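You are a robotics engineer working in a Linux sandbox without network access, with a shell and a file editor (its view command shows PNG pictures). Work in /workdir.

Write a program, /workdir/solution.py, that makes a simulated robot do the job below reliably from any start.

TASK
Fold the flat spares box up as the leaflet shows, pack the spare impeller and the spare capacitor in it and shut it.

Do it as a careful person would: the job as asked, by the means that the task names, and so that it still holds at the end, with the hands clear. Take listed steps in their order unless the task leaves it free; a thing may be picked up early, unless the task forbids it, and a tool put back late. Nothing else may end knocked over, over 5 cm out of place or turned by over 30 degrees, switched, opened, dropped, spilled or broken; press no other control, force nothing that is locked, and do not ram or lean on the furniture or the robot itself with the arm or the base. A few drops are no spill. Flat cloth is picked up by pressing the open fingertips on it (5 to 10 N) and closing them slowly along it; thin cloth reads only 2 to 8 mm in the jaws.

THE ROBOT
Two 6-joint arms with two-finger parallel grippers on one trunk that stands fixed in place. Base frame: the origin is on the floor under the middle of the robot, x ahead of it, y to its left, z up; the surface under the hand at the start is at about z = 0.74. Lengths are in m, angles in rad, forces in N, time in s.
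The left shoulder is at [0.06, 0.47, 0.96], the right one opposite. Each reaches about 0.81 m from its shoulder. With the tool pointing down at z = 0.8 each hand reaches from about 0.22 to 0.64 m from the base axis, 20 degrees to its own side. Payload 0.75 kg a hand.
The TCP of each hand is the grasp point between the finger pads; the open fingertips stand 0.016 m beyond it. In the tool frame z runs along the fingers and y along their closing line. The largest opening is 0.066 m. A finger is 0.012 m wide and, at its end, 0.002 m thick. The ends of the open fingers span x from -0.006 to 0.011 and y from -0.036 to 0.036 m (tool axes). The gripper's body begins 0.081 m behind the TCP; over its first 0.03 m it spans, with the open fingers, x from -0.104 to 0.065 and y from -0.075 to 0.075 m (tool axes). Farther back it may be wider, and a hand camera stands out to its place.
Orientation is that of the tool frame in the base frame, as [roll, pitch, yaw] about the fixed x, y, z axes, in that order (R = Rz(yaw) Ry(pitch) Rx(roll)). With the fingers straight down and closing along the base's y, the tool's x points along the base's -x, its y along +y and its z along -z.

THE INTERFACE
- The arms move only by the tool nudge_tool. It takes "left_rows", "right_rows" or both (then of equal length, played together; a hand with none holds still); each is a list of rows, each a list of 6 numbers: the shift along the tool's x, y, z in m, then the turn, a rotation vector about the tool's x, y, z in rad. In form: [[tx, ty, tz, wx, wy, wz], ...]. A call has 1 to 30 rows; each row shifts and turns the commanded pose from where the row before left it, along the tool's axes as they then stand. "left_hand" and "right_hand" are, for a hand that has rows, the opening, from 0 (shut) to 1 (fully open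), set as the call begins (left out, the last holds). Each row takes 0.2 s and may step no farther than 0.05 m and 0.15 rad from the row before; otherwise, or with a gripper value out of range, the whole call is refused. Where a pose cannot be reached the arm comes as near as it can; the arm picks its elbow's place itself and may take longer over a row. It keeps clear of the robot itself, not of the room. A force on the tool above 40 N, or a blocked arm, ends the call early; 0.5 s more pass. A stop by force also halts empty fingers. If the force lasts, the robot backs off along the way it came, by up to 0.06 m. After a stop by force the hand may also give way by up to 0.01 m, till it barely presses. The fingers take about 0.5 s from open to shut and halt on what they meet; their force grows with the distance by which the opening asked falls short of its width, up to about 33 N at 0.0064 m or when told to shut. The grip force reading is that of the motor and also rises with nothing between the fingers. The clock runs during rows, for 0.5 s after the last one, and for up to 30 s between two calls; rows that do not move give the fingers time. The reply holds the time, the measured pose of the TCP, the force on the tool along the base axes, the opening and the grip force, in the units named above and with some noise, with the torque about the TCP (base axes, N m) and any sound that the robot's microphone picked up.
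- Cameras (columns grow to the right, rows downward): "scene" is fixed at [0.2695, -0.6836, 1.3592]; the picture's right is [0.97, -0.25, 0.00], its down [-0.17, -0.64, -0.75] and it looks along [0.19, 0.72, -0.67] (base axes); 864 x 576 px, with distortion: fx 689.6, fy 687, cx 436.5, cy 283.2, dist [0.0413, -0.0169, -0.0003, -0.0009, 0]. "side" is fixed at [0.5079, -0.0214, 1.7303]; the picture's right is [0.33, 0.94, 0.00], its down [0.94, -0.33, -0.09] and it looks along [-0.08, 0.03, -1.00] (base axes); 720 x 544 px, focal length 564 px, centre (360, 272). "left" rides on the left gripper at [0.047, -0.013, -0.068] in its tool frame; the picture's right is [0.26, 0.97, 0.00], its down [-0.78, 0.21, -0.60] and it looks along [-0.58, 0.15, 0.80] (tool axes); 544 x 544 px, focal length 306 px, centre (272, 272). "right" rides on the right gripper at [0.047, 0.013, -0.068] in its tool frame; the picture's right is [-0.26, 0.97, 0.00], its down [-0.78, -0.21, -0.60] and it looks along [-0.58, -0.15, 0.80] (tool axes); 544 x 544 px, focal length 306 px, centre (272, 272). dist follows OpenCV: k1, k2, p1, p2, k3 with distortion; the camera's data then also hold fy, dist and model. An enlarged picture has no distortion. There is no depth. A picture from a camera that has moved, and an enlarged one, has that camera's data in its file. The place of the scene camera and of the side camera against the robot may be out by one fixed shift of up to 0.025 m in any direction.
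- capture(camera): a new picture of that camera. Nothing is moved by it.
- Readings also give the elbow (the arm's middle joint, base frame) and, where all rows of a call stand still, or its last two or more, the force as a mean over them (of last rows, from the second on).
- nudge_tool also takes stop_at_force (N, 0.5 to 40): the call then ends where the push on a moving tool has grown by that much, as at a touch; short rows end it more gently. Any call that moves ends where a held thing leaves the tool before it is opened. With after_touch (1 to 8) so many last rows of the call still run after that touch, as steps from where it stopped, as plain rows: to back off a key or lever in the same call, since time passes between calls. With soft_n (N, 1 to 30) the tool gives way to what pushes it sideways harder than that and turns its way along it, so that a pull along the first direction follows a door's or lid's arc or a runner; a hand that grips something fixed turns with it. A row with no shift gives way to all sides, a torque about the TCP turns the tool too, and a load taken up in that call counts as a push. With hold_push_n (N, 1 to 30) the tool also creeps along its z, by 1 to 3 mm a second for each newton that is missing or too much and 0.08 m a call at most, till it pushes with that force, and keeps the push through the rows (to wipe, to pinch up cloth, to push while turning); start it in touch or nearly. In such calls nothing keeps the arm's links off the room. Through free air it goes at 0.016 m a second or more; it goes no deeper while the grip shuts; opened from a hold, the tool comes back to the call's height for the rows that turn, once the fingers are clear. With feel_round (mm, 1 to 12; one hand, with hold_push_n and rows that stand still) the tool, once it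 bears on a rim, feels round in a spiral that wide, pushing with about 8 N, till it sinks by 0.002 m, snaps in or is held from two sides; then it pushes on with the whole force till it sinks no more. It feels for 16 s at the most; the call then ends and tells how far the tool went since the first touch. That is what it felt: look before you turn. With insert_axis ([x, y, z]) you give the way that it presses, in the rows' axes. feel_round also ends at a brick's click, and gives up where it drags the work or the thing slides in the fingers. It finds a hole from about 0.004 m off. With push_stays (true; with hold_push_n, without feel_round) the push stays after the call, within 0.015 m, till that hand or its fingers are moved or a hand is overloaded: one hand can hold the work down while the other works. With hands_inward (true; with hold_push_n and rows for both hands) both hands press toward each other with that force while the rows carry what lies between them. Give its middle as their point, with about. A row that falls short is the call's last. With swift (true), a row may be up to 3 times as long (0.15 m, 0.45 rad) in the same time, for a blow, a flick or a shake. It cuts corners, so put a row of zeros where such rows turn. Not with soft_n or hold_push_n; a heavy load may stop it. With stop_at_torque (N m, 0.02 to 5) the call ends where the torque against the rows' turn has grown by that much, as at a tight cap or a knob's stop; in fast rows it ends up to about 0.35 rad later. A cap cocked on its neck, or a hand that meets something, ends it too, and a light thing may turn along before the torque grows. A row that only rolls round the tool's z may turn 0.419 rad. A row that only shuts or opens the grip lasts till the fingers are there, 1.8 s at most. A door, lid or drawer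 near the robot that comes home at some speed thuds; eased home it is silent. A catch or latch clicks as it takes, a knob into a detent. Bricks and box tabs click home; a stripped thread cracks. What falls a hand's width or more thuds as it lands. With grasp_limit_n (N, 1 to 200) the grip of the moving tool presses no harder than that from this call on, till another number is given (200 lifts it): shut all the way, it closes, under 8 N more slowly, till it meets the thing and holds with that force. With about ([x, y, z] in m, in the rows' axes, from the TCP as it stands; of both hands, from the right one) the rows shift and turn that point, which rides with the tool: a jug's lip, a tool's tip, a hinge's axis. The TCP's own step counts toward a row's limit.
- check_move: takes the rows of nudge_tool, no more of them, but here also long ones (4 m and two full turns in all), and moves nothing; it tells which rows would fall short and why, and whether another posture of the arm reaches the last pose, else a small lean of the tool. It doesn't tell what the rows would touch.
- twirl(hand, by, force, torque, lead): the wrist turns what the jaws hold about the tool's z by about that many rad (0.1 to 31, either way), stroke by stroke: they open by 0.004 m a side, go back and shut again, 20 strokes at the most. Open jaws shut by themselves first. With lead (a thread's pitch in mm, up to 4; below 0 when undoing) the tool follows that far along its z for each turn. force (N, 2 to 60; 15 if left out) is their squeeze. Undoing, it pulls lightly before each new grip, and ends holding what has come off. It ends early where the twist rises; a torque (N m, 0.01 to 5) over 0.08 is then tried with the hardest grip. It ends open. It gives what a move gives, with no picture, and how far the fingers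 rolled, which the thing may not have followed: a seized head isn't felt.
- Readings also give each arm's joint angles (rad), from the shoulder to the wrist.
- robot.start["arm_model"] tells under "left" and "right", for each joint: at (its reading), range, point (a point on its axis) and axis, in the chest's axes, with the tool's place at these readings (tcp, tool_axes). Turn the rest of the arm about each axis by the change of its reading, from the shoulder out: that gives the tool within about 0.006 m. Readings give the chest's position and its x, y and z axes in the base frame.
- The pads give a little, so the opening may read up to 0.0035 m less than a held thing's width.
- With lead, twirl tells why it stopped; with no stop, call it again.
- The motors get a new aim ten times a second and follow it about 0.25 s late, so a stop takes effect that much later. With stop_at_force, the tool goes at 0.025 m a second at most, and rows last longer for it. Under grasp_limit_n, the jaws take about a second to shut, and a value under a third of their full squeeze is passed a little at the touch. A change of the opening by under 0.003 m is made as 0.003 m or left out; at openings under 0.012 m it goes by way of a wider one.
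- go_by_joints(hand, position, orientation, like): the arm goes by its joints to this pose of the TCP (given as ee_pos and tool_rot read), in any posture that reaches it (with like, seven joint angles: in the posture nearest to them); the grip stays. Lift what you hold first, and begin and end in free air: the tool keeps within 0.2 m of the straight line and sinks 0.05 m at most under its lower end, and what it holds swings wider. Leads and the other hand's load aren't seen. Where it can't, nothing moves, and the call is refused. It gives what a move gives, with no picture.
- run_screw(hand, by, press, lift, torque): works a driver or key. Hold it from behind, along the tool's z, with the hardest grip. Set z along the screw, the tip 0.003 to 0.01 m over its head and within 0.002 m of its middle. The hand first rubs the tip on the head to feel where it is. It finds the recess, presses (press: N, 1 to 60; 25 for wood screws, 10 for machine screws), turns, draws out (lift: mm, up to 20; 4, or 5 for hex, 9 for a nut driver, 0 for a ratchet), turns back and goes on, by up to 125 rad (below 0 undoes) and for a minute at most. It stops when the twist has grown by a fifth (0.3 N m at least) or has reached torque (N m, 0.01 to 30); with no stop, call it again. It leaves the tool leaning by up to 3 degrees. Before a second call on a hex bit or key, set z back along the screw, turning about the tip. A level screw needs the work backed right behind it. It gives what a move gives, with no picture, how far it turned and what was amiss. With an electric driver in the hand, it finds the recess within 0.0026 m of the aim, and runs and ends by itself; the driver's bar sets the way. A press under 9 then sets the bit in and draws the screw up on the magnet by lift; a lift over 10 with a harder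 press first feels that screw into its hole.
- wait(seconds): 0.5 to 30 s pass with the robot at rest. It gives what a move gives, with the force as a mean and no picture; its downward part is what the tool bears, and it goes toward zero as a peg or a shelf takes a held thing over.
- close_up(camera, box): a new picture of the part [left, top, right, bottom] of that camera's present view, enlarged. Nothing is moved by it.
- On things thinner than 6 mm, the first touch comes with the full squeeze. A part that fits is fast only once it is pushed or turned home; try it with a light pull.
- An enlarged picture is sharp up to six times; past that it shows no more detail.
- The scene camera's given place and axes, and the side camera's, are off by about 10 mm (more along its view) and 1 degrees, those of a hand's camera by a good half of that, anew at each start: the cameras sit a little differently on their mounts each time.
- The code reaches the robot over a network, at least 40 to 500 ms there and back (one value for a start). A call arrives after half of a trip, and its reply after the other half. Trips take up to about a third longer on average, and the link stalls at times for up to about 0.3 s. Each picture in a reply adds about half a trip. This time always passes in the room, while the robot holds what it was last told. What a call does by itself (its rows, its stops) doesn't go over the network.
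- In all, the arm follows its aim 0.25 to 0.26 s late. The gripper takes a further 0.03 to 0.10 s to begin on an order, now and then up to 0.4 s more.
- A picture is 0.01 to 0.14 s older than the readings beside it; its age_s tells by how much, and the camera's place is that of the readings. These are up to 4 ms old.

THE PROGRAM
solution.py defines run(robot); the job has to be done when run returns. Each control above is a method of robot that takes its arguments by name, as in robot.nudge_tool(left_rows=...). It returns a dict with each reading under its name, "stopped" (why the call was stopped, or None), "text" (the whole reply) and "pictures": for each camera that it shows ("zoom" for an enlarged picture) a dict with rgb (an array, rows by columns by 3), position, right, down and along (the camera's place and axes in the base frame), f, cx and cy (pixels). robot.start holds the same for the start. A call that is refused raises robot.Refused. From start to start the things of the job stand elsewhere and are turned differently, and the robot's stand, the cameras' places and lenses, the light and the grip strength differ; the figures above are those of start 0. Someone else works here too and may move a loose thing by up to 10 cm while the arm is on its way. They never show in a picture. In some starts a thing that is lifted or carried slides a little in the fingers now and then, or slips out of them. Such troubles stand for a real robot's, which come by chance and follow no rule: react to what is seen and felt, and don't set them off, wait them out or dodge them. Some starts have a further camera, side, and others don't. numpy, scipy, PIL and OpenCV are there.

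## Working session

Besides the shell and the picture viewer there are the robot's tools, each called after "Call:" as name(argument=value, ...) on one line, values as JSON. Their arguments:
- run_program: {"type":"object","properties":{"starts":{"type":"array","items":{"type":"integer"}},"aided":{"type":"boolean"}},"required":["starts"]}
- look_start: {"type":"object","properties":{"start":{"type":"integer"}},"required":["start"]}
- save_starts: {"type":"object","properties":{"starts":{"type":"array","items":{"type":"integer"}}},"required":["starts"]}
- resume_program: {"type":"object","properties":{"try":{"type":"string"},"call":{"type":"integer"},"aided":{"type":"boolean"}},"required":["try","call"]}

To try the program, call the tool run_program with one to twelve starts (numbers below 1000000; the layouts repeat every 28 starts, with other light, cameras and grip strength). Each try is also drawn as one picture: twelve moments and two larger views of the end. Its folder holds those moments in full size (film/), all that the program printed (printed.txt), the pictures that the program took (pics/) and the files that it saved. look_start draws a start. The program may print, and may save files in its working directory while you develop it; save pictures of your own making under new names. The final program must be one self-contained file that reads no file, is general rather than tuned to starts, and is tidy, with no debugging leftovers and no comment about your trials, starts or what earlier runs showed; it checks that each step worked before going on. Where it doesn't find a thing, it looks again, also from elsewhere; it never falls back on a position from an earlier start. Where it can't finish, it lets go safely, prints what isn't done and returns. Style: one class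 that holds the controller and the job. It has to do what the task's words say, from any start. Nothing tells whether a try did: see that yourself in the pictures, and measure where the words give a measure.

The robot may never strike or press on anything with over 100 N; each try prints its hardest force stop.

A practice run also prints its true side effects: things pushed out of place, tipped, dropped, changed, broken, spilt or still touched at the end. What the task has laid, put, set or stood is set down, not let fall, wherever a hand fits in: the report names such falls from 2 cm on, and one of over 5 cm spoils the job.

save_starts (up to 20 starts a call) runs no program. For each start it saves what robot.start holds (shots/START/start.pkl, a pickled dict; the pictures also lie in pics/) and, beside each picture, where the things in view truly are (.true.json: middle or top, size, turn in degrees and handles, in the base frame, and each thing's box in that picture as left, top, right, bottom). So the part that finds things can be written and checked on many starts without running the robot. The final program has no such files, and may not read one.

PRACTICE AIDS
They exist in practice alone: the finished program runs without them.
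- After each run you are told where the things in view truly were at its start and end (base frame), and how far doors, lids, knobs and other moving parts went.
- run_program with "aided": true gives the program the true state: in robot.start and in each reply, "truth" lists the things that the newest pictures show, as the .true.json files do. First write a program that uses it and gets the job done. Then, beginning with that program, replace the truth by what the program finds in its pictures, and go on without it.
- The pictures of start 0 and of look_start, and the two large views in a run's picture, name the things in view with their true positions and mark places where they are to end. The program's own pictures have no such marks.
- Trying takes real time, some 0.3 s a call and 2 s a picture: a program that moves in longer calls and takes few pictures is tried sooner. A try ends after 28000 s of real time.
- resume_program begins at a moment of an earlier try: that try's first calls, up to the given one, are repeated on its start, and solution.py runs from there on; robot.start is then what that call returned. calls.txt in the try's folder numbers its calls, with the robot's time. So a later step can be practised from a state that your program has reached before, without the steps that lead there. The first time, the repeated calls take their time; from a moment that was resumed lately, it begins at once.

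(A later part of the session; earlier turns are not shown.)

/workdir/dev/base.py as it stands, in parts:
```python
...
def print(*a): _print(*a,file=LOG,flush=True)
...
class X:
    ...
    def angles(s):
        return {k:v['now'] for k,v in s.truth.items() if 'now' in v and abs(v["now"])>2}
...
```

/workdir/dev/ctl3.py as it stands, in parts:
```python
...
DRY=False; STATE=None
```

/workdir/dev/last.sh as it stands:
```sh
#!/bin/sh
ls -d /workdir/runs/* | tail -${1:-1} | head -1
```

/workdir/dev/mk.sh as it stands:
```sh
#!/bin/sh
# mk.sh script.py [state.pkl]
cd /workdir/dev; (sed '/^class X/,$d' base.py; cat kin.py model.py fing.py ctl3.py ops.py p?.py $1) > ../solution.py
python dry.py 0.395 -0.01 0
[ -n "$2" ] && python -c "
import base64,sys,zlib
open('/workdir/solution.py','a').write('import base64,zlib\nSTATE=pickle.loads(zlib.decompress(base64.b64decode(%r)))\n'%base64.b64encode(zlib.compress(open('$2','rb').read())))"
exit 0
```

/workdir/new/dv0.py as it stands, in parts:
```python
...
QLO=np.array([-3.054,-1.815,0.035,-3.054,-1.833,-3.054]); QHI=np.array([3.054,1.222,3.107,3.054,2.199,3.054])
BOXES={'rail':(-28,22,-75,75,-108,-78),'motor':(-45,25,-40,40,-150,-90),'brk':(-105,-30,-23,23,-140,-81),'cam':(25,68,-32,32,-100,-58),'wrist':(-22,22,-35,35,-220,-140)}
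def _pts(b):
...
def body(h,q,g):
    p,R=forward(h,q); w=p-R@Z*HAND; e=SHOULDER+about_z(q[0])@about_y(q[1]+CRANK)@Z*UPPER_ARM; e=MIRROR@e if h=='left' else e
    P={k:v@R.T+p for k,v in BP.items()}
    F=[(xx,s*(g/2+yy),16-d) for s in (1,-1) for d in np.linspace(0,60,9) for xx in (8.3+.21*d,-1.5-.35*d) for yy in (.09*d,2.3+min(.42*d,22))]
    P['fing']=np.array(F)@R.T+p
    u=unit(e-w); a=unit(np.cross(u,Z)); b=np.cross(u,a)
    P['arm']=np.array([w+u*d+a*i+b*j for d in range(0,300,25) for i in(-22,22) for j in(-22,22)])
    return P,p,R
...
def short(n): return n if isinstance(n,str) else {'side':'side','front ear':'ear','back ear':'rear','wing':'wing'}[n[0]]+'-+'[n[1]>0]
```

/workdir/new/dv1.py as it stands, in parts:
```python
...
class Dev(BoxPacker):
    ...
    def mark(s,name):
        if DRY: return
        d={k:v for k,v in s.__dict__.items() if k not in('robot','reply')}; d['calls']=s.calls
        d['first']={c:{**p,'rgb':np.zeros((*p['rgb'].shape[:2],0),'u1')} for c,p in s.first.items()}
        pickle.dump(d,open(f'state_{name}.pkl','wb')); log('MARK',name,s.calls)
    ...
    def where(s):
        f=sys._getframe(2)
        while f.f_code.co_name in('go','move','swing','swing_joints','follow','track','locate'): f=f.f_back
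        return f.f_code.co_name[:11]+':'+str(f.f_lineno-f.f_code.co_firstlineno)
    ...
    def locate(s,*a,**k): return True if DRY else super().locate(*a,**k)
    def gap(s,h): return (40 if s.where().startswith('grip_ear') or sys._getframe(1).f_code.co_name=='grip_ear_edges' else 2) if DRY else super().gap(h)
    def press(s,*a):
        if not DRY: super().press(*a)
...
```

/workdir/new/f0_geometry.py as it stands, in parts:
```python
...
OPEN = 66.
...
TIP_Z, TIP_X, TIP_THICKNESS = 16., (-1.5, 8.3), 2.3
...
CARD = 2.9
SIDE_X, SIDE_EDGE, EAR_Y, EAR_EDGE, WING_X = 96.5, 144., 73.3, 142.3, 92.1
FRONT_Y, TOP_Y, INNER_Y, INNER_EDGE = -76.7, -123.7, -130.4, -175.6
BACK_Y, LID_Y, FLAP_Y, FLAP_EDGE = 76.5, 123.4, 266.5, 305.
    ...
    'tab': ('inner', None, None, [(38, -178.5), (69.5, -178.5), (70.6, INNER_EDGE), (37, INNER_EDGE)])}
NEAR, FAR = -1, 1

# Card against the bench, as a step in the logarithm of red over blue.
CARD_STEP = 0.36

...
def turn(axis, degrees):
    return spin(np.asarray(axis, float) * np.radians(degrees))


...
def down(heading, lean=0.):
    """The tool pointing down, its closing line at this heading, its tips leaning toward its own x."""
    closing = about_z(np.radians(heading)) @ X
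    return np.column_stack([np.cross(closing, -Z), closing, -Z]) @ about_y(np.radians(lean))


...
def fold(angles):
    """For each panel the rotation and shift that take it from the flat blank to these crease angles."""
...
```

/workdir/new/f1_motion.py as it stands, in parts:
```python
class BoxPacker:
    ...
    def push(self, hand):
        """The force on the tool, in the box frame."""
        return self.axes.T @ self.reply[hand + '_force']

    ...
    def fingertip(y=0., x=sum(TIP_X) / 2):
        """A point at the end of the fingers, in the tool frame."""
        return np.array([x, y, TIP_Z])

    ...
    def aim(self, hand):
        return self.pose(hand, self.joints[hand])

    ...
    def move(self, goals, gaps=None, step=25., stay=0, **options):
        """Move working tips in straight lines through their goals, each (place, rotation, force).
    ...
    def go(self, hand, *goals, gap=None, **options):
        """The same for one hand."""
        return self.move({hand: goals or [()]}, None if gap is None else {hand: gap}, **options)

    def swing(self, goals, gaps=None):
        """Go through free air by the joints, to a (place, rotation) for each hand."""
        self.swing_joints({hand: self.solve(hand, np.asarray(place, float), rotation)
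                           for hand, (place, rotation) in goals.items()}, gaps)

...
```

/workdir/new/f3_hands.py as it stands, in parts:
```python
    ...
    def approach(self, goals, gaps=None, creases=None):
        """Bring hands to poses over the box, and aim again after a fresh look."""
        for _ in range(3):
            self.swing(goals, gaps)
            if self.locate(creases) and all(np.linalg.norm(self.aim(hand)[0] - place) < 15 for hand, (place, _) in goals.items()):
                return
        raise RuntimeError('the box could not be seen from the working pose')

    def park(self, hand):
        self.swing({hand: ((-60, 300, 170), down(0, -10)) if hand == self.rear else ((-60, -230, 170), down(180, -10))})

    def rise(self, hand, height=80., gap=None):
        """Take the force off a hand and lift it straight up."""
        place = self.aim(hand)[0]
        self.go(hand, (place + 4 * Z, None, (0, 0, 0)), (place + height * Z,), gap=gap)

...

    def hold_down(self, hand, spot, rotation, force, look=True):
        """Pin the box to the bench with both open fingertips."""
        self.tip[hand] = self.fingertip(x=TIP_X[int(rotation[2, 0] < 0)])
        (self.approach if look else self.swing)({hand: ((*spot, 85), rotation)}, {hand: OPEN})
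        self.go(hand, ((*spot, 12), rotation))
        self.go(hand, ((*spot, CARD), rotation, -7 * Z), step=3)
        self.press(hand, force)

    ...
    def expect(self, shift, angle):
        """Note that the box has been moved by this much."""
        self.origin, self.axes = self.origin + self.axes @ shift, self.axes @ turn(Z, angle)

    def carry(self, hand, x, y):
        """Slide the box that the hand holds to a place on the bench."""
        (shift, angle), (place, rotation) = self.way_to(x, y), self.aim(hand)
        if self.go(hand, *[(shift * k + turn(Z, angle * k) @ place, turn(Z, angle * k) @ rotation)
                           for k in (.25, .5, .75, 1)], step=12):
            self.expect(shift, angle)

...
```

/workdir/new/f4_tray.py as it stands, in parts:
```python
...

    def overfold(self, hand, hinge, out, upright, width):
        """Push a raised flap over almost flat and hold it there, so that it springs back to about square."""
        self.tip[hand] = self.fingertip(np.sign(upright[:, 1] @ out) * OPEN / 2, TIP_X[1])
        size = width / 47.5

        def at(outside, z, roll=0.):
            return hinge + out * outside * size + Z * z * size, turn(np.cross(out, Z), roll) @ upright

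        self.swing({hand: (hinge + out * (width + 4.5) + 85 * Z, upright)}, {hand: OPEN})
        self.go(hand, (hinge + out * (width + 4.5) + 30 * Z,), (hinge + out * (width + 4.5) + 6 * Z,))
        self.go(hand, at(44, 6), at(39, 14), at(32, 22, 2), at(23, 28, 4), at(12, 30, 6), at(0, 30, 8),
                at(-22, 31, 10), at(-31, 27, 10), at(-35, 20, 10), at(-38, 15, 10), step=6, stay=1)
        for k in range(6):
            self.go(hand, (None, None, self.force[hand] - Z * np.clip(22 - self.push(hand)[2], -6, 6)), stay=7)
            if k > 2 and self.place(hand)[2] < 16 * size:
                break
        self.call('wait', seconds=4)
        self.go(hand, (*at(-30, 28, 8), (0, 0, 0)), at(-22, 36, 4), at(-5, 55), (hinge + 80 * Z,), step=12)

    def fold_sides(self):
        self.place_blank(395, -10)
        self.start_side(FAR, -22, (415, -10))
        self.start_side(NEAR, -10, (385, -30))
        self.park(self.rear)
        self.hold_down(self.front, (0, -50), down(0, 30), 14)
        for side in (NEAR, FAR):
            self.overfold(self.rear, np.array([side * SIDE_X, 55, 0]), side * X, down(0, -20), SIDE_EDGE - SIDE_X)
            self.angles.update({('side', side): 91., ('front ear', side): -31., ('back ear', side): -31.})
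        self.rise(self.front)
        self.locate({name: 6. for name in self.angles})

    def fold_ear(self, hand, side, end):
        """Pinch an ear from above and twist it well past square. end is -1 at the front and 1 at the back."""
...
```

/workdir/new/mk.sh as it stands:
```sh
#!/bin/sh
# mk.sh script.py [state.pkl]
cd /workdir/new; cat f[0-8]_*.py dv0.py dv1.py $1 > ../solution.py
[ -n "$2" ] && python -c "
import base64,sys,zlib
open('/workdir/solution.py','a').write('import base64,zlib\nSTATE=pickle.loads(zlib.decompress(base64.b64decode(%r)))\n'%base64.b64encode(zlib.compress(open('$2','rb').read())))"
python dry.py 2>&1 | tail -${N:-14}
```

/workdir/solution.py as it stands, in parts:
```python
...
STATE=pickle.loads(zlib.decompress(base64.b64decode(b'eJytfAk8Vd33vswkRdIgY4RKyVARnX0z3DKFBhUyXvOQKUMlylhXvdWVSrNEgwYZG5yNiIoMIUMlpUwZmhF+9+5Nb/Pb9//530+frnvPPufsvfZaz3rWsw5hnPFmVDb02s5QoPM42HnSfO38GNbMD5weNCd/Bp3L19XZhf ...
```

```bash
cd /workdir/new; python - <<'E'
s=open('f4_tray.py').read()
s+='''
    def seat_tabs(self):
        """Squeeze the two walls together, then ease the grip and slide down, so that the tabs drop into their slots."""
        hand = self.front
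        self.rise(self.rear)
        self.park(self.rear)
        for _ in range(15):
            self.go(hand, ((0, FRONT_Y - 1 + self.gap(hand) / 2, 12.5), None, 2 * Z), gap=0, stay=5)
            if self.gap(hand) < 9.5:
                break
        place = self.place(hand)
        self.go(hand, (place, None, -6 * Z), stay=2)
        self.go(hand, (place - 6 * Z, None, -14 * Z), gap=5, step=1, stay=2)
        self.go(hand, gap=8.3, stay=5)
        self.go(hand, (None, None, (0, 0, 0)), (place,), (place + 55 * Z,), gap=24)
        self.angles.update(front=89.5, top=80., inner=99.)

    def press_tabs_home(self):
        hand, top = self.front, np.array([0, WALL_Y, WALL_TOP])
        self.tip[hand] = self.fingertip()
        self.approach({hand: (top + 40 * Z, down(180))}, {hand: OPEN})
        self.go(hand, (top + 9 * Z,))
        self.go(hand, (top, None, -3 * Z), step=3)
        self.go(hand, (None, None, -14 * Z), stay=4)
        self.go(hand, (None, None, -24 * Z), stay=4)
        self.rise(hand, 40)
        self.angles.update(top=89.6, inner=89.6)
'''
s=s.replace('''    def overfold(self, hand, hinge, out, upright, width):
        """Push a raised flap over almost flat and hold it there, so that it springs back to about square."""
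        self.tip[hand] = self.fingertip(np.sign(upright[:, 1] @ out) * OPEN / 2, TIP_X[1])
        size = width / 47.5

        def at(outside, z, roll=0.):
            return hinge + out * outside * size + Z * z * size, turn(np.cross(out, Z), roll) @ upright
''','''    def overfold(self, hand, hinge, out, upright, width, angle, rolling=0.):
        """Push a raised flap over to this angle and hold it there: it springs back by two fifths."""
        self.tip[hand] = self.fingertip(round(upright[:, 1] @ out) * OPEN / 2, TIP_X[int(upright[2, 0] > 0 or rolling > 0)])
        size = width / 47.5

        def at(outside, z, roll=0.):
            return hinge + out * outside * size + Z * z * size, turn(np.cross(out, Z), roll * rolling) @ upright

        def missing():
            offset = self.place(hand) - hinge
            return offset[2] - CARD + offset @ out * np.tan(np.radians(180 - angle))
''')
s=s.replace('''                at(-22, 31, 10), at(-31, 27, 10), at(-35, 20, 10), at(-38, 15, 10), step=6, stay=1)
        for k in range(6):
            self.go(hand, (None, None, self.force[hand] - Z * np.clip(22 - self.push(hand)[2], -6, 6)), stay=7)
            if k > 2 and self.place(hand)[2] < 16 * size:
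                break
''','''                at(-22, 31, 10), at(-31, 27, 10), at(-35, 21, 10), at(-38, 18, 10), step=6, stay=1)
        for _ in range(7):
            if missing() < .5:
                break
            self.go(hand, (None, None, self.force[hand] - Z * min(1 + 2 * missing(), 24 - self.push(hand)[2], 7)), stay=6)
''')
s=s.replace("down(0, -20), SIDE_EDGE - SIDE_X)","down(0, -20), SIDE_EDGE - SIDE_X, 158, rolling=1.)")
open('f4_tray.py','w').write(s)
s=open('f0_geometry.py').read()
s=s.replace("NEAR, FAR = -1, 1\n","NEAR, FAR = -1, 1\n# The middle and the top of the double front wall, and the width of the lid's wings.\nWALL_Y, WALL_TOP, WING = -73.4, 50., 39.3\n")
open('f0_geometry.py','w').write(s)
E
cat > f5_lid.py <<'E'

    # ------------------------------------------------------------------ folding the back and the lid

    def grip_front_wall(self):
        hand = self.front
        self.tip[hand] = self.fingertip()
        for _ in range(3):
            self.approach({hand: ((0, WALL_Y, 90), down(90))}, {hand: 44})
            self.go(hand, ((0, WALL_Y, 22),))
            self.go(hand, gap=0, stay=3)
            if 6.5 < self.gap(hand) < 11:
                return
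            self.go(hand, (), ((0, WALL_Y, 90),), gap=44)
        raise RuntimeError('the front wall could not be gripped')

    def fold_back_ears(self):
        self.grip_front_wall()
        self.carry(self.front, 385, 0)
        self.locate(retreat=False)
        for side in (NEAR, FAR):
            self.fold_ear(self.rear, side, 1)
            self.locate(retreat=False)

    def crease_back_wall(self):
        """Pin the back wall and tip the tray up, so that the lid afterwards stands clear of the bench."""
        hand, pin, hinge = self.front, self.rear, np.array([0, BACK_Y, CARD / 2])
        self.hold_down(pin, (0, BACK_Y + 13), down(180, 38), 16, gap=0, look=False)
        place, rotation = self.aim(hand)

        def at(angle):
            return hinge + turn(X, -angle) @ (place - hinge), turn(X, -angle) @ rotation

        self.go(hand, *map(at, range(8, 33, 8)), step=10, stay=8)
        self.go(hand, *map(at, (26, 20)), step=10)
        self.move({hand: [at(16), at(8), at(0)], pin: [(self.aim(pin)[0] + (0, 10, 70) * np.array(k), None, (0, 0, 0)) for k in (.2, .6, 1)]}, step=12)
        self.angles['back'] = 13.
        self.swing({pin: ((0, 330, 150), turn(X, -52) @ down(90))}, {pin: OPEN})
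        self.carry(hand, 395, -90)
        self.go(hand, (), (self.aim(hand)[0] + 70 * Z,), gap=30)
        self.locate({'back': 4., 'lid': 2.})

    def fold_lid_flap(self, name, angle):
        """Put a finger under a wing or the flap, press the lid flat, lift that finger and overfold from above."""
        hand, holder, fork = self.rear, self.front, turn(X, -52) @ down(90)
        hold, leaning = np.array([0., 150. if name != 'flap' else 175., CARD]), down(0, 30)
        if name == 'flap':
            out, hinge, width = Y, np.array([0, FLAP_Y, 0]), FLAP_EDGE - FLAP_Y
            way = [(27, 7), (25, 12), (20, 19), (13, 24), (6, 27)]
        else:
            out, hinge, width = name[1] * X, np.array([name[1] * WING_X, 232, 0]), WING
            way = [(32, 7), (30, 12), (26, 17), (20, 21), (13, 23)]
        way = [hinge + out * outside + Z * z for outside, z in way]
        self.tip[hand], self.tip[holder] = self.fingertip(OPEN / 2), self.fingertip(x=TIP_X[0])
        self.approach({hand: (way[0] + (0, 55, 50), fork), holder: (hold + 75 * Z, leaning)}, {hand: OPEN, holder: OPEN},
                      {'back': 4., 'lid': 2.})
        rotation, shift = fold(self.angles)['lid']
        under = (rotation @ way[0] + shift) * Z - 26 * Z + way[0] * (X + Y)
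        under[2] = max(under[2], 7)
        self.move({hand: [(under + 50 * Y,), (under,)], holder: [(rotation @ hold + shift + 10 * Z,)]}, step=12)
        self.move({hand: [(way[0],)], holder: [(hold, None, -10 * Z)]}, step=4)
        self.press(holder, 14)
        self.go(hand, *[(place, None, 4 * Z - k * out) for k, place in enumerate(way[1:], 2)], step=4, stay=4)
        self.go(hand, (way[-1] + 22 * out, None, (0, 0, 0)), (way[-1] + 22 * out + (0, 35, 25),), (way[-1] + (0, 55, 70),))
        self.overfold(hand, hinge - 4 * Y * (name != 'flap'), out, down(180, 20), width, angle)
        self.angles[name] = .6 * angle
        self.go(holder, (hold + 3 * Z, None, (0, 0, 0)), (hold + 30 * Z,), step=5)
        self.go(holder, (hold + 75 * Z,))
        self.locate({name: 6., 'back': 4.})
E
python - <<'E'
s=open('/workdir/new/f3_hands.py').read()
s=s.replace("force, look=True):","force, gap=OPEN, look=True):").replace("({hand: ((*spot, 85), rotation)}, {hand: OPEN})","({hand: ((*spot, 85), rotation)}, {hand: gap})")
open('/workdir/new/f3_hands.py','w').write(s)
s=open('/workdir/new/dv1.py').read()
s=s.replace("def gap(s,h): return (40 if s.where().startswith('grip_ear') or sys._getframe(1).f_code.co_name=='grip_ear_edges' else 2) if DRY else super().gap(h)",
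"def gap(s,h): return {'grip_ear_edges':40,'grip_front_wall':8,'seat_tabs':8}.get(sys._getframe(1).f_code.co_name,2) if DRY else super().gap(h)")
open('/workdir/new/dv1.py','w').write(s)
E
cat > x3.py <<'E'
def run(robot):
    s=Dev(robot,STATE); s.angles.update(top=89.6,inner=89.6); s.keep_views=True
    s.fold_back_ears(); s.mark('backears')
    s.crease_back_wall(); s.mark('creased')
    for n,a in ((('wing',NEAR),159),(('wing',FAR),159),('flap',170)):
        s.fold_lid_flap(n,a); s.mark(short(n))
E
N=40 ./mk.sh x3.py ../runs/058_start5/state_pressed.pkl
```

```text
   !! fold_ear:21 r.rail-brk=-17 l.brk-rail=-14 r.cam-brk=-10 l.brk-cam=-9
   !! fold_ear:24 r.rail-brk=-16 l.brk-rail=-14 r.cam-brk=-9 l.brk-cam=-9
   !! fold_ear:21 r.rail-cam=-6 l.cam-rail=-4 r.rail-rail=10 l.rail-rail=11
   !! fold_ear:24 r.rail-cam=-4 l.cam-rail=-3 r.rail-rail=4 l.rail-rail=4
   !! fold_ear:26 r.rail-rail=4 l.rail-rail=4
Traceback (most recent call last):
  File "/workdir/new/dry.py", line 34, in <module>
    f=Fake(); M['run'](f); print('time',round(f.t))
              ~~~~~~~~^^^
  File "<string>", line 1131, in run
  File "<string>", line 985, in crease_back_wall
  File "<string>", line 372, in go
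  File "<string>", line 365, in move
  File "<string>", line 301, in solve
  File "<string>", line 113, in inverse
RuntimeError: the right hand cannot reach far enough
```

```bash
cd /workdir/new; python - <<'E'
s=open('f5_lid.py').read()
s=s.replace('''        self.grip_front_wall()
        self.carry(self.front, 385, 0)
        self.locate(retreat=False)
        for side in (NEAR, FAR):
            self.fold_ear(self.rear, side, 1)
            self.locate(retreat=False)
''','''        self.hold_down(self.front, (0, WALL_Y), down(0, 35), 12, height=WALL_TOP)
        for side in (NEAR, FAR):
            self.fold_ear(self.rear, side, 1)
            self.locate(retreat=False)
        self.rise(self.front, 40)
        self.park(self.rear)
''')
s=s.replace('''        self.hold_down(pin, (0, BACK_Y + 13), down(180, 38), 16, gap=0, look=False)
''','''        self.grip_front_wall()
        self.carry(hand, 395, -100)
        self.hold_down(pin, (0, BACK_Y + 13), down(180, 38), 16, gap=0)
''')
s=s.replace('''        self.carry(hand, 395, -90)
''','')
open('f5_lid.py','w').write(s)
s=open('f3_hands.py').read()
s=s.replace("force, gap=OPEN, look=True):","force, gap=OPEN, height=CARD, look=True):").replace("((*spot, 85), rotation)}, {hand: gap})","((*spot, max(85, height + 45)), rotation)}, {hand: gap})")
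s=s.replace("((*spot, 12), rotation)","((*spot, height + 9), rotation)").replace("((*spot, CARD), rotation, -7 * Z)","((*spot, height), rotation, -7 * Z)")
open('f3_hands.py','w').write(s)
s=open('f4_tray.py').read()
s=s.replace('''        place = self.place(hand)
        self.go(hand, (place, None, -6 * Z), stay=2)''','''        self.expect((self.place(hand) - (0, WALL_Y, 0)) * (X + Y), 0)
        self.go(hand, (self.place(hand), None, (0, 0, 0)))
        self.carry(hand, 385, 0)
        place = self.place(hand)
        self.go(hand, (place, None, -6 * Z), stay=2)''')
open('f4_tray.py','w').write(s)
E
cat > x3.py <<'E'
def run(robot):
    s=Dev(robot,STATE); s.angles.update(top=89.6,inner=89.6); s.keep_views=True
    s.quiet=True; s.grip_front_wall(); s.carry(s.front,385,0); s.go(s.front,(),(s.aim(s.front)[0]+70*Z,),gap=30); s.quiet=False
    s.fold_back_ears(); s.mark('backears')
    s.crease_back_wall(); s.mark('creased')
    for n,a in ((('wing',NEAR),159),(('wing',FAR),159),('flap',170)):
        s.fold_lid_flap(n,a); s.mark(short(n))
E
N=40 ./mk.sh x3.py ../runs/058_start5/state_pressed.pkl
```

```text
   !! fold_ear:21 r.cam-brk=7 l.brk-cam=10
   !! fold_ear:24 r.cam-brk=9 l.brk-cam=11
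   !! fold_ear:21 l.reach=13
   !! fold_lid_fl:17 l.cam-flap=7
   !! fold_lid_fl:18 l.cam-flap=-1
   !! fold_lid_fl:20 l.cam-flap=1
   !! overfold:14 l.cam-cam=11 r.cam-cam=11
   !! overfold:19 l.cam-cam=11 r.cam-cam=11
   !! overfold:19 l.cam-cam=11 r.cam-cam=11
   !! overfold:19 l.cam-cam=11 r.cam-cam=11
   !! overfold:19 l.cam-cam=11 r.cam-cam=11
   !! overfold:19 l.cam-cam=11 r.cam-cam=11
   !! overfold:19 l.cam-cam=11 r.cam-cam=11
   !! overfold:19 l.cam-cam=11 r.cam-cam=11
time 211
```

```bash
cd /workdir/new; sed -i "s/'cam':(25,68,-32,32,-100,-58)/'cam':(25,64,-29,4,-100,-54)/; s/    P={k:v@R.T+p for k,v in BP.items()}/    R=R@MIRROR if h=='right' else R; P={k:v@R.T+p for k,v in BP.items()}/" dv0.py; N=40 ./mk.sh x3.py ../runs/058_start5/state_pressed.pkl
```

```text
   !! fold_ear:21 l.reach=13
time 211
```

Call:
resume_program(try="058_start5", call=267, aided=true)

```text
start 5: the program crashed; ended at 601 s after 171 calls; force stops 0; side effects: none; picture: runs/059_start5/film.png
truly, at the start (base frame, m): flat spares box middle [0.387, -0.017, 0.741], turned -14.0 degrees; spare impeller middle [0.534, -0.287, 0.752], turned -124.0 degrees; flat spares box inside top [0.387, -0.015, 0.743], turned -14.0 degrees; spare capacitor middle [0.41, 0.456, 0.752], turned 113.0 degrees; flat spares box inner wall middle [0.349, -0.166, 0.741], turned to 0.0 degrees (shut 90.0, open 0.0); flat spares box wall top middle [0.355, -0.14, 0.741], turned to -0.0 degrees (shut 90.0, open 0.0); flat spares box front wall middle [0.362, -0.114, 0.741], turned to -0.0 degrees (shut 90.0, open 0.0); flat spares box right front ear middle [0.478, -0.146, 0.741], turned to -0.0 degrees (shut 90.0, open 0.0); flat spares box left front ear middle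 [0.245, -0.087, 0.741], turned to -0.0 degrees (shut 90.0, open 0.0); flat spares box right side middle [0.503, -0.047, 0.741], turned to 0.0 degrees (shut 90.0, open 0.0); flat spares box left lid wing middle [0.329, 0.202, 0.741], turned to 0.0 degrees (shut 90.0, open 0.0); flat spares box left back ear middle [0.295, 0.109, 0.741], turned to 0.0 degrees (shut 90.0, open 0.0); flat spares box lid middle [0.435, 0.172, 0.741], turned to 0.0 degrees (shut 90.0, open 0.0); flat spares box left side middle [0.27, 0.012, 0.741], turned to 0.0 degrees (shut 90.0, open 0.0); flat spares box back wall middle [0.411, 0.08, 0.741], turned to -0.0 degrees (shut 90.0, open 0.0); flat spares box lid flap middle [0.457, 0.26, 0.741], turned to 0.0 degrees (shut 90.0, open 0.0)
truly, at the end (base frame, m): flat spares box middle [0.41, -0.087, 0.741], turned 4.0 degrees; spare impeller middle [0.534, -0.287, 0.752], turned -124.0 degrees; flat spares box inside top [0.41, -0.086, 0.743], turned 4.0 degrees; spare capacitor middle [0.41, 0.456, 0.752], turned 113.0 degrees; flat spares box wall top middle [0.416, -0.161, 0.789], turned to 86.8 degrees (shut 90.0, open 0.0); flat spares box left side middle [0.314, -0.095, 0.765], turned to 89.5 degrees (shut 90.0, open 0.0); flat spares box lid flap middle [0.388, 0.196, 0.77], turned to 0.1 degrees (shut 90.0, open 0.0); flat spares box inner wall middle [0.416, -0.157, 0.766], turned to 92.3 degrees (shut 90.0, open 0.0); flat spares box front wall middle [0.416, -0.164, 0.765], turned to 89.4 degrees (shut 90.0, open 0.0); flat spares box left lid wing middle [0.285, 0.101, 0.758], turned to 0.6 degrees (shut 90.0, open 0.0); flat spares box lid middle [0.395, 0.106, 0.758], turned to -0.5 degrees (shut 90.0, open 0.0); flat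 spares box left back ear middle [0.335, -0.019, 0.765], turned to 89.4 degrees (shut 90.0, open 0.0); flat spares box back wall middle [0.402, 0.013, 0.745], turned to 8.1 degrees (shut 90.0, open 0.0); flat spares box right side middle [0.507, -0.08, 0.765], turned to 89.2 degrees (shut 90.0, open 0.0); flat spares box right lid wing middle [0.504, 0.118, 0.758], turned to 0.3 degrees (shut 90.0, open 0.0); flat spares box right back ear middle [0.475, -0.008, 0.765], turned to 88.8 degrees (shut 90.0, open 0.0)
truly, parts that move: flat spares box inner wall turns from 90 (shut) to 0 (open) degrees: 0 at the start, 0 to 109.5 on the way, 92.3 at the end; flat spares box wall top turns from 90 (shut) to 0 (open) degrees: -0 at the start, -0 to 90 on the way, 86.8 at the end; flat spares box front wall turns from 90 (shut) to 0 (open) degrees: -0 at the start, -0 to 90.5 on the way, 89.4 at the end; flat spares box right front ear turns from 90 (shut) to 0 (open) degrees: -0 at the start, -0 to 89.6 on the way, 89.6 at the end; flat spares box left front ear turns from 90 (shut) to 0 (open) degrees: -0 at the start, -0 to 90 on the way, 89.6 at the end; flat spares box right side turns from 90 (shut) to 0 (open) degrees: 0 at the start, 0 to 90.6 on the way, 89.2 at the end; flat spares box left lid wing turns from 90 (shut) to 0 (open) degrees: 0 at the start, 0 to 5.2 on the way, 0.6 at the end; flat spares box left back ear turns from 90 (shut) to 0 (open) degrees: 0 at the start, -31.9 to 158.8 on the way, 89.4 at the end
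Traceback (most recent call last):
  File "solution.py", line 1138, in run
    s.fold_lid_flap(n,a); s.mark(short(n))
    ~~~~~~~~~~~~~~~^^^^^
  File "solution.py", line 1010, in fold_lid_flap
    self.approach({hand: (way[0] + (0, 55, 50), fork), holder: (hold + 75 * Z, leaning)}, {hand: OPEN, holder: OPEN},
    ~~~~~~~~~~~~~^^^^^^^^^^^^^^^^^^^^^^^^^^^^^^^^^^^^^^^^^^^^^^^^^^^^^^^^^^^^^^^^^^^^^^^^^^^^^^^^^^^^^^^^^^^^^^^^^^^^
  File "solution.py", line 696, in approach
    raise RuntimeError('the box could not be seen from the working pose')
RuntimeError: the box could not be seen from the working pose
```

```bash
cd /workdir; d=$(dev/last.sh); cut -c1-170 $d/log.txt | grep -v '| $'
```

```text
  see approach:4 281 ok 285/288 82/100 241/285 235/253 moved -1,-1 err 3,-1 0.0  |  @381,0,741 0 0
fold_ear:18 l -109,106,85 e1,-1,0 F-4,7,2 g47.7/0 |  @382,0,741 0 0
fold_ear:20 l -110,107,33 e0,0,-2 F-2,6,5 g2.0/33 | rear-=-22
fold_ear:21 l -81,41,34 e3,2,-1 F6,-9,1 g1.8/33 | rear-=159 side-=90 @383,3,742 -1 1
fold_ear:24 l -57,74,34 e4,2,-1 F6,-7,-5 g1.8/33 | rear-=92 @383,2,742 -1 1
fold_ear:26 l -58,74,90 e2,2,0 F-1,1,-5 g25.7/0 | rear-=90 @383,2,742 -1 0
fold_ear:20 l 110,110,31 e0,3,-4 F-3,2,3 g2.0/33 | rear+=-21 @383,3,742 -1 0
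fold_ear:21 l 81,39,32 e-3,-1,-3 F-16,16,2 g1.8/34 | rear+=157 @382,4,742 0 1
fold_ear:24 l 59,73,33 e-1,1,-2 F13,-13,-5 g1.8/33 | rear+=92 @384,5,742 -1 1
fold_ear:26 l 61,73,91 e0,1,1 F-1,0,-5 g25.7/0 | rear+=90
rise:3 r -1,-78,90 e-1,0,0 F-2,0,-5 g66.0/0 |  @384,5,742 -1 0
MARK backears 307
grip_front_:6 r -2,-74,18 e-2,-1,-4 F-1,-2,6 g8.4/33 | inner=92 @384,4,742 -1 0
carry:3 r 10,-179,20 e-2,-1,-2 F8,9,-4 g8.4/33 |  @393,-100,743 0 0
  see approach:4 320 ok 74/92 25/26 202/221 206/249 moved -1,-2 err 2,0 0.2  |  @392,-102,744 0 1
hold_down:5 l 0,90,5 e0,0,2 F-9,11,13 g0.0/26 |  @393,-103,743 0 1
crease_back:11 r 0,-43,96 e-1,-5,-1 F-10,-17,3 g8.4/33 | back=32 @393,-91,782 0 32
crease_back:12 r 0,-59,70 e-1,-4,-1 F8,6,-1 g8.4/33 | top=88 back=21 @393,-98,768 0 21
crease_back:13 r -1,-72,21 e-1,-1,-1 F8,7,-5 g8.4/33 | back=10 @393,-101,743 0 1
crease_back:15 l -1,330,150 e-1,0,0 F8,-2,-5 g66.0/0 |  @393,-101,744 0 1
crease_back:16 r 1,-71,92 e0,0,0 F-1,-1,-6 g30.4/0 |  @393,-101,741 0 0
MARK creased 332
fold_lid_fl:18 l -124,234,5 e0,2,-2 F-2,5,0 g66.0/0 | wing-=5 lid=7 @397,-97,754 1 9
fold_lid_fl:20 l -105,237,18 e0,5,-5 F-8,5,-9 g66.0/0 | lid=13 @399,-96,754 -1 9
fold_lid_fl:21 l -105,289,94 e0,2,1 F-2,0,-6 g66.0/0 | wing-=1 lid=0 back=8 @402,-94,752 1 8
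fold_lid_fl:24 r -3,148,31 e-3,-2,-1 F8,10,-5 g66.0/0 |  @402,-95,741 1 0
MARK wing- 362
fold_lid_fl:18 l 126,236,4 e2,4,-3 F-5,5,1 g66.0/0 | lid=6 wing+=6 @404,-91,753 2 8
fold_lid_fl:20 l 115,246,19 e10,14,-4 F16,4,-9 g66.0/0 | lid=12 wing+=13 @410,-84,753 5 9
fold_lid_fl:21 l 104,288,92 e-1,1,-1 F10,-4,-5 g66.0/0 | lid=0 wing+=0 @410,-86,752 4 8
overfold:14 l 60,230,16 e0,2,1 F3,-2,3 g66.0/0 |  @410,-85,752 4 8
overfold:19 l 59,230,13 e-2,2,-2 F0,1,2 g66.0/0 |  @411,-85,752 4 8
fold_lid_fl:24 r -3,151,32 e-3,1,-1 F9,11,-4 g66.0/0 |  @410,-87,741 4 0
MARK wing+ 393
```

```bash
cd /workdir; d=$(dev/last.sh); cut -c1-170 $d/log.txt | grep 'see\|hold_down\|press' | tail -24; ls $d/see*
```

```text
  see fold_back_e:4 305 ok 32/36 26/39 256/314 174/253 moved 1,2 err 2,-1 0.1  | 
  see approach:4 312 ok 167/200 40/40 237/288 220/244 moved 1,1 err 2,-1 0.1  | 
  see approach:4 320 ok 74/92 25/26 202/221 206/249 moved -1,-2 err 2,0 0.2  |  @392,-102,744 0 1
hold_down:4 l 0,90,13 e0,1,1 F-5,7,4 g0.0/26 | 
hold_down:5 l 0,90,5 e0,0,2 F-9,11,13 g0.0/26 |  @393,-103,743 0 1
press:6 l 0,89,4 e0,0,2 F-5,8,18 g0.0/26 | 
  see crease_back:17 332 ok 136/153 37/40 216/224 250/280 moved 1,1 err 2,-1 0.1 back=10(10) | 
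  see approach:4 337 ok 219/248 47/61 152/173 173/236 moved 1,0 err 3,0 0.0 back=10(10) | 
  see fold_lid_fl:26 352 FAIL 30/59 47/65 134/199 144/229 moved 0,0 err -6,-6 1.0 back=10(8) wing-=95(1) | 
  see fold_lid_fl:26 356 FAIL 33/59 52/75 164/283 182/303 moved 0,0 err -6,-6 1.0 back=10(8) wing-=95(1) | 
  see fold_lid_fl:26 362 ok 107/137 106/119 215/274 211/329 moved 8,6 err 2,0 -0.6 back=9(8) wing-=86(1) | 
  see approach:4 367 ok 53/55 44/62 173/215 166/258 moved 0,0 err 2,0 -0.6 back=9(8) wing-=83(1) | 
  see fold_lid_fl:26 383 FAIL 31/52 45/75 129/186 140/237 moved 0,0 err -6,-8 2.4 back=9(8) wing-=83(1) wing+=95(0) | 
  see fold_lid_fl:26 387 FAIL 32/52 47/78 199/290 167/320 moved 0,0 err -6,-8 2.4 back=9(8) wing-=83(1) wing+=95(0) | 
  see fold_lid_fl:26 393 ok 92/140 136/147 207/273 207/347 moved 8,8 err 2,1 -0.6 back=8(8) wing-=83(1) wing+=80(0) | 
  see approach:4 398 FAIL 88/128 54/64 139/209 142/272 moved 0,0 err 2,1 -0.6 back=8(8) wing-=83(1) wing+=80(0) | 
  see approach:4 402 FAIL 89/117 54/63 196/301 170/335 moved 0,0 err 2,1 -0.6 back=8(8) wing-=83(1) wing+=80(0) | 
  see approach:4 408 ok 94/141 136/147 210/272 203/346 moved 0,0 err 2,1 -0.6 back=7(8) wing-=83(1) wing+=78(0) | 
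  see approach:4 413 FAIL 81/122 53/64 142/208 143/264 moved 0,0 err 2,1 -0.6 back=7(8) wing-=83(1) wing+=78(0) | 
  see approach:4 417 FAIL 87/122 53/63 199/310 173/339 moved 0,0 err 2,1 -0.6 back=7(8) wing-=83(1) wing+=78(0) | 
  see approach:4 423 ok 94/139 137/148 208/272 206/339 moved 0,0 err 2,0 -0.6 back=7(8) wing-=82(1) wing+=76(0) | 
  see approach:4 428 FAIL 88/129 52/61 147/215 143/270 moved 0,0 err 2,0 -0.6 back=7(8) wing-=82(1) wing+=76(0) | 
  see approach:4 432 FAIL 90/127 52/60 198/311 175/337 moved 0,0 err 2,0 -0.6 back=7(8) wing-=82(1) wing+=76(0) | 
  see approach:4 438 ok 104/141 135/146 209/272 206/343 moved 0,0 err 2,0 -0.6 back=7(8) wing-=82(1) wing+=73(0) | 
/workdir/runs/059_start5/see272.pkl
/workdir/runs/059_start5/see281.pkl
/workdir/runs/059_start5/see294.pkl
/workdir/runs/059_start5/see305.pkl
/workdir/runs/059_start5/see312.pkl
/workdir/runs/059_start5/see320.pkl
/workdir/runs/059_start5/see332.pkl
/workdir/runs/059_start5/see337.pkl
/workdir/runs/059_start5/see352.pkl
/workdir/runs/059_start5/see356.pkl
/workdir/runs/059_start5/see362.pkl
/workdir/runs/059_start5/see367.pkl
/workdir/runs/059_start5/see383.pkl
/workdir/runs/059_start5/see387.pkl
/workdir/runs/059_start5/see393.pkl
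/workdir/runs/059_start5/see398.pkl
/workdir/runs/059_start5/see402.pkl
/workdir/runs/059_start5/see408.pkl
/workdir/runs/059_start5/see413.pkl
/workdir/runs/059_start5/see417.pkl
/workdir/runs/059_start5/see423.pkl
/workdir/runs/059_start5/see428.pkl
/workdir/runs/059_start5/see432.pkl
/workdir/runs/059_start5/see438.pkl
```

```bash
cd /workdir/new; python - <<'E'
s=open('f5_lid.py').read()
i=s.index('    def fold_lid_flap')
s=s[:i]+'''    def hold_lid(self, x, y, force):
        """Press the lid, which stands a little off the bench, flat with the front hand."""
        hand, spot = self.front, np.array([x, y, CARD])
        rotation, shift = fold(self.angles)['lid']
        self.go(hand, (rotation @ spot + shift + 8 * Z, down(0, 30)))
        self.go(hand, (spot, None, -10 * Z), step=4)
        self.press(hand, force)

    def release_lid(self):
        place = self.aim(self.front)[0]
        self.go(self.front, (place + 3 * Z, None, (0, 0, 0)), (place + 30 * Z,), step=5)
        self.go(self.front, (place + 85 * Z,))

    def start_lid_flap(self, name):
        """Put a finger under a wing or the flap, press the lid flat and lift the finger."""
        hand, holder, fork = self.rear, self.front, turn(X, -52) @ down(90)
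        if name == 'flap':
            out, hinge, hold = Y, np.array([0, FLAP_Y, 0]), (0, 200)
            way = [(27, 7), (25, 12), (20, 19), (13, 24), (6, 27), (0, 27)]
        else:
            out, hinge, hold = name[1] * X, np.array([name[1] * WING_X, 232, 0]), (name[1] * 25, 200)
            way = [(32, 7), (30, 12), (26, 17), (20, 21), (13, 24), (7, 25)]
        way = [hinge + out * outside + Z * z for outside, z in way]
        self.tip[hand], self.tip[holder] = self.fingertip(OPEN / 2), self.fingertip(x=TIP_X[0])
        self.approach({hand: (way[0] + (0, 55, 50), fork), holder: ((*hold, 88), down(0, 30))}, {hand: OPEN, holder: OPEN},
                      {'back': 4., 'lid': 2.})
        self.go(hand, (way[0] + 50 * Y,), (way[0],), step=12)
        self.hold_lid(*hold, 20)
        self.go(hand, *[(place, None, 6 * Z - (2 + k) * out) for k, place in enumerate(way[1:])], step=4, stay=4)
        self.go(hand, (way[-1] + 28 * out, None, (0, 0, 0)), (way[-1] + 28 * out + (0, 35, 25),), (way[0] + (0, 55, 80),))
        self.release_lid()
        self.angles[name] = 45.
        self.locate({name: 20., 'back': 4.})

    def overfold_lid_flap(self, name, angle):
        hand, holder = self.rear, self.front
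        if name == 'flap':
            out, hinge, width = Y, np.array([0, FLAP_Y, 0]), FLAP_EDGE - FLAP_Y
        else:
            out, hinge, width = name[1] * X, np.array([name[1] * WING_X, 228, 0]), WING
        self.approach({hand: (hinge + (0, 30, 110), down(180, 20)), holder: ((0, 150, 88), down(0, 30))})
        self.hold_lid(0, 150, 18)
        self.overfold(hand, hinge, out, down(180, 20), width, angle)
        self.release_lid()
        self.angles[name] = 80.
        self.locate({name: 15., 'back': 4.})
'''
open('f5_lid.py','w').write(s)
E
cat > x3.py <<'E'
def run(robot):
    s=Dev(robot,STATE); s.keep_views=True
    s.carry
    for n in (('wing',NEAR),('wing',FAR),'flap'):
        s.start_lid_flap(n)
        if s.angles[n]<20: return
    s.mark('started')
    for n,a in ((('wing',NEAR),159),(('wing',FAR),159),('flap',170)):
        s.overfold_lid_flap(n,a); s.mark(short(n))
E
N=40 ./mk.sh x3.py ../runs/059_start5/state_creased.pkl
```

```text
   !! hold_lid:5 r.brk-('back ear', -1)=-1
   !! release_lid:2 r.brk-('back ear', -1)=1
   !! hold_lid:5 r.brk-('back ear', 1)=-0 r.limit=3
   !! release_lid:2 r.brk-('back ear', 1)=-0 r.limit=3
time 139
```

```bash
cd /workdir/new; sed -i 's/down(0, 30)/LID_HOLD/g; s/self.fingertip(OPEN \/ 2), self.fingertip(x=TIP_X\[0\])/self.fingertip(OPEN \/ 2), self.fingertip(x=TIP_X[int(LID_HOLD[2, 0] < 0)])/' f5_lid.py
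for h in "down(180,-30)" "down(180,-36)" "down(0,27)"; do echo $h; (echo "LID_HOLD=$h"; cat x3.py) > x4.py;  N=12 ./mk.sh x4.py ../runs/059_start5/state_creased.pkl | uniq; done
```

```text
down(180,-30)
   !! approach:3 r.reach=13
   !! hold_lid:5 r.limit=2
   !! release_lid:2 r.limit=2
   !! release_lid:3 r.reach=13
time 141
down(180,-36)
time 139
down(0,27)
   !! hold_lid:5 r.brk-('back ear', -1)=4
   !! release_lid:2 r.brk-('back ear', -1)=7
   !! approach:3 r.reach=9
   !! hold_lid:4 r.limit=4 r.reach=12
   !! hold_lid:5 r.limit=0 r.brk-('back ear', 1)=3 r.reach=12
   !! release_lid:2 r.limit=1 r.brk-('back ear', 1)=6 r.reach=12
   !! release_lid:3 r.reach=9
   !! approach:3 r.reach=11
   !! start_lid_f:15 l.fing-cam=10
time 139
```

```bash
cd /workdir/new; sed -i 's/LID_HOLD\[2, 0\] < 0/XX/; s/TIP_X\[int(XX)\]/TIP_X[1]/; s/LID_HOLD/down(180, -36)/g' f5_lid.py; grep -n "180, -36\|TIP_X" f5_lid.py; python -c "
exec(open('f0_geometry.py').read()); print(down(180,-36)[2,0], down(180,20)[2,0])"; N=12 ./mk.sh x3.py ../runs/059_start5/state_creased.pkl
```

```text
47:        self.go(hand, (rotation @ spot + shift + 8 * Z, down(180, -36)))
66:        self.tip[hand], self.tip[holder] = self.fingertip(OPEN / 2), self.fingertip(x=TIP_X[1])
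67:        self.approach({hand: (way[0] + (0, 55, 50), fork), holder: ((*hold, 88), down(180, -36))}, {hand: OPEN, holder: OPEN},
83:        self.approach({hand: (hinge + (0, 30, 110), down(180, 20)), holder: ((0, 150, 88), down(180, -36))})
-0.5877852522924731 0.3420201433256687
time 139
```

Call:
resume_program(try="059_start5", call=332, aided=true)

```text
start 5: the program ran to its end; ended at 638 s after 120 calls; force stops 0; side effects: none; picture: runs/060_start5/film.png
truly, at the start (base frame, m): flat spares box middle [0.387, -0.017, 0.741], turned -14.0 degrees; spare impeller middle [0.534, -0.287, 0.752], turned -124.0 degrees; flat spares box inside top [0.387, -0.015, 0.743], turned -14.0 degrees; spare capacitor middle [0.41, 0.456, 0.752], turned 113.0 degrees; flat spares box inner wall middle [0.349, -0.166, 0.741], turned to 0.0 degrees (shut 90.0, open 0.0); flat spares box wall top middle [0.355, -0.14, 0.741], turned to -0.0 degrees (shut 90.0, open 0.0); flat spares box front wall middle [0.362, -0.114, 0.741], turned to -0.0 degrees (shut 90.0, open 0.0); flat spares box right front ear middle [0.478, -0.146, 0.741], turned to -0.0 degrees (shut 90.0, open 0.0); flat spares box left front ear middle [0.245, -0.087, 0.741], turned to -0.0 degrees (shut 90.0, open 0.0); flat spares box right side middle [0.503, -0.047, 0.741], turned to 0.0 degrees (shut 90.0, open 0.0); flat spares box left lid wing middle [0.329, 0.202, 0.741], turned to 0.0 degrees (shut 90.0, open 0.0); flat spares box left back ear middle [0.295, 0.109, 0.741], turned to 0.0 degrees (shut 90.0, open 0.0); flat spares box lid middle [0.435, 0.172, 0.741], turned to 0.0 degrees (shut 90.0, open 0.0); flat spares box left side middle [0.27, 0.012, 0.741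], turned to 0.0 degrees (shut 90.0, open 0.0); flat spares box back wall middle [0.411, 0.08, 0.741], turned to -0.0 degrees (shut 90.0, open 0.0); flat spares box lid flap middle [0.457, 0.26, 0.741], turned to 0.0 degrees (shut 90.0, open 0.0)
truly, at the end (base frame, m): flat spares box middle [0.408, -0.078, 0.741], turned 2.0 degrees; spare impeller middle [0.534, -0.287, 0.752], turned -124.0 degrees; flat spares box inside top [0.408, -0.077, 0.743], turned 2.0 degrees; spare capacitor middle [0.41, 0.456, 0.752], turned 113.0 degrees; flat spares box lid flap middle [0.397, 0.179, 0.786], turned to 103.6 degrees (shut 90.0, open 0.0); flat spares box lid middle [0.4, 0.116, 0.758], turned to -0.4 degrees (shut 90.0, open 0.0); flat spares box back wall middle [0.404, 0.022, 0.745], turned to 8.3 degrees (shut 90.0, open 0.0); flat spares box left lid wing middle [0.31, 0.112, 0.776], turned to 97.8 degrees (shut 90.0, open 0.0); flat spares box right lid wing middle [0.488, 0.12, 0.776], turned to 100.3 degrees (shut 90.0, open 0.0); flat spares box left back ear middle [0.335, -0.008, 0.765], turned to 89.4 degrees (shut 90.0, open 0.0); flat spares box right back ear middle [0.475, -0.002, 0.765], turned to 88.9 degrees (shut 90.0, open 0.0); flat spares box left side middle [0.311, -0.083, 0.765], turned to 89.5 degrees (shut 90.0, open 0.0); flat spares box right side middle [0.505, -0.074, 0.765], turned to 89.2 degrees (shut 90.0, open 0.0); flat spares box wall top middle [0.411, -0.152, 0.789], turned to 86.7 degrees (shut 90.0, open 0.0); flat spares box inner wall middle [0.411, -0.148, 0.766], turned to 92.4 degrees (shut 90.0, open 0.0); flat spares box front wall middle [0.411, -0.155, 0.765], turned to 89.4 degrees (shut 90.0, open 0.0)
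truly, parts that move: flat spares box inner wall turns from 90 (shut) to 0 (open) degrees: 0 at the start, 0 to 92.9 on the way, 92.4 at the end; flat spares box wall top turns from 90 (shut) to 0 (open) degrees: -0 at the start, -0 to 90 on the way, 86.7 at the end; flat spares box front wall turns from 90 (shut) to 0 (open) degrees: -0 at the start, -0 to 90.5 on the way, 89.4 at the end; flat spares box right front ear turns from 90 (shut) to 0 (open) degrees: -0 at the start, -0 to 89.6 on the way, 89.6 at the end; flat spares box left front ear turns from 90 (shut) to 0 (open) degrees: -0 at the start, -0 to 90 on the way, 89.6 at the end; flat spares box right side turns from 90 (shut) to 0 (open) degrees: 0 at the start, 0 to 90.6 on the way, 89.2 at the end; flat spares box left lid wing turns from 90 (shut) to 0 (open) degrees: 0 at the start, 0 to 166.4 on the way, 97.8 at the end; flat spares box left back ear turns from 90 (shut) to 0 (open) degrees: 0 at the start, -31.9 to 158.8 on the way, 89.4 at the end
```

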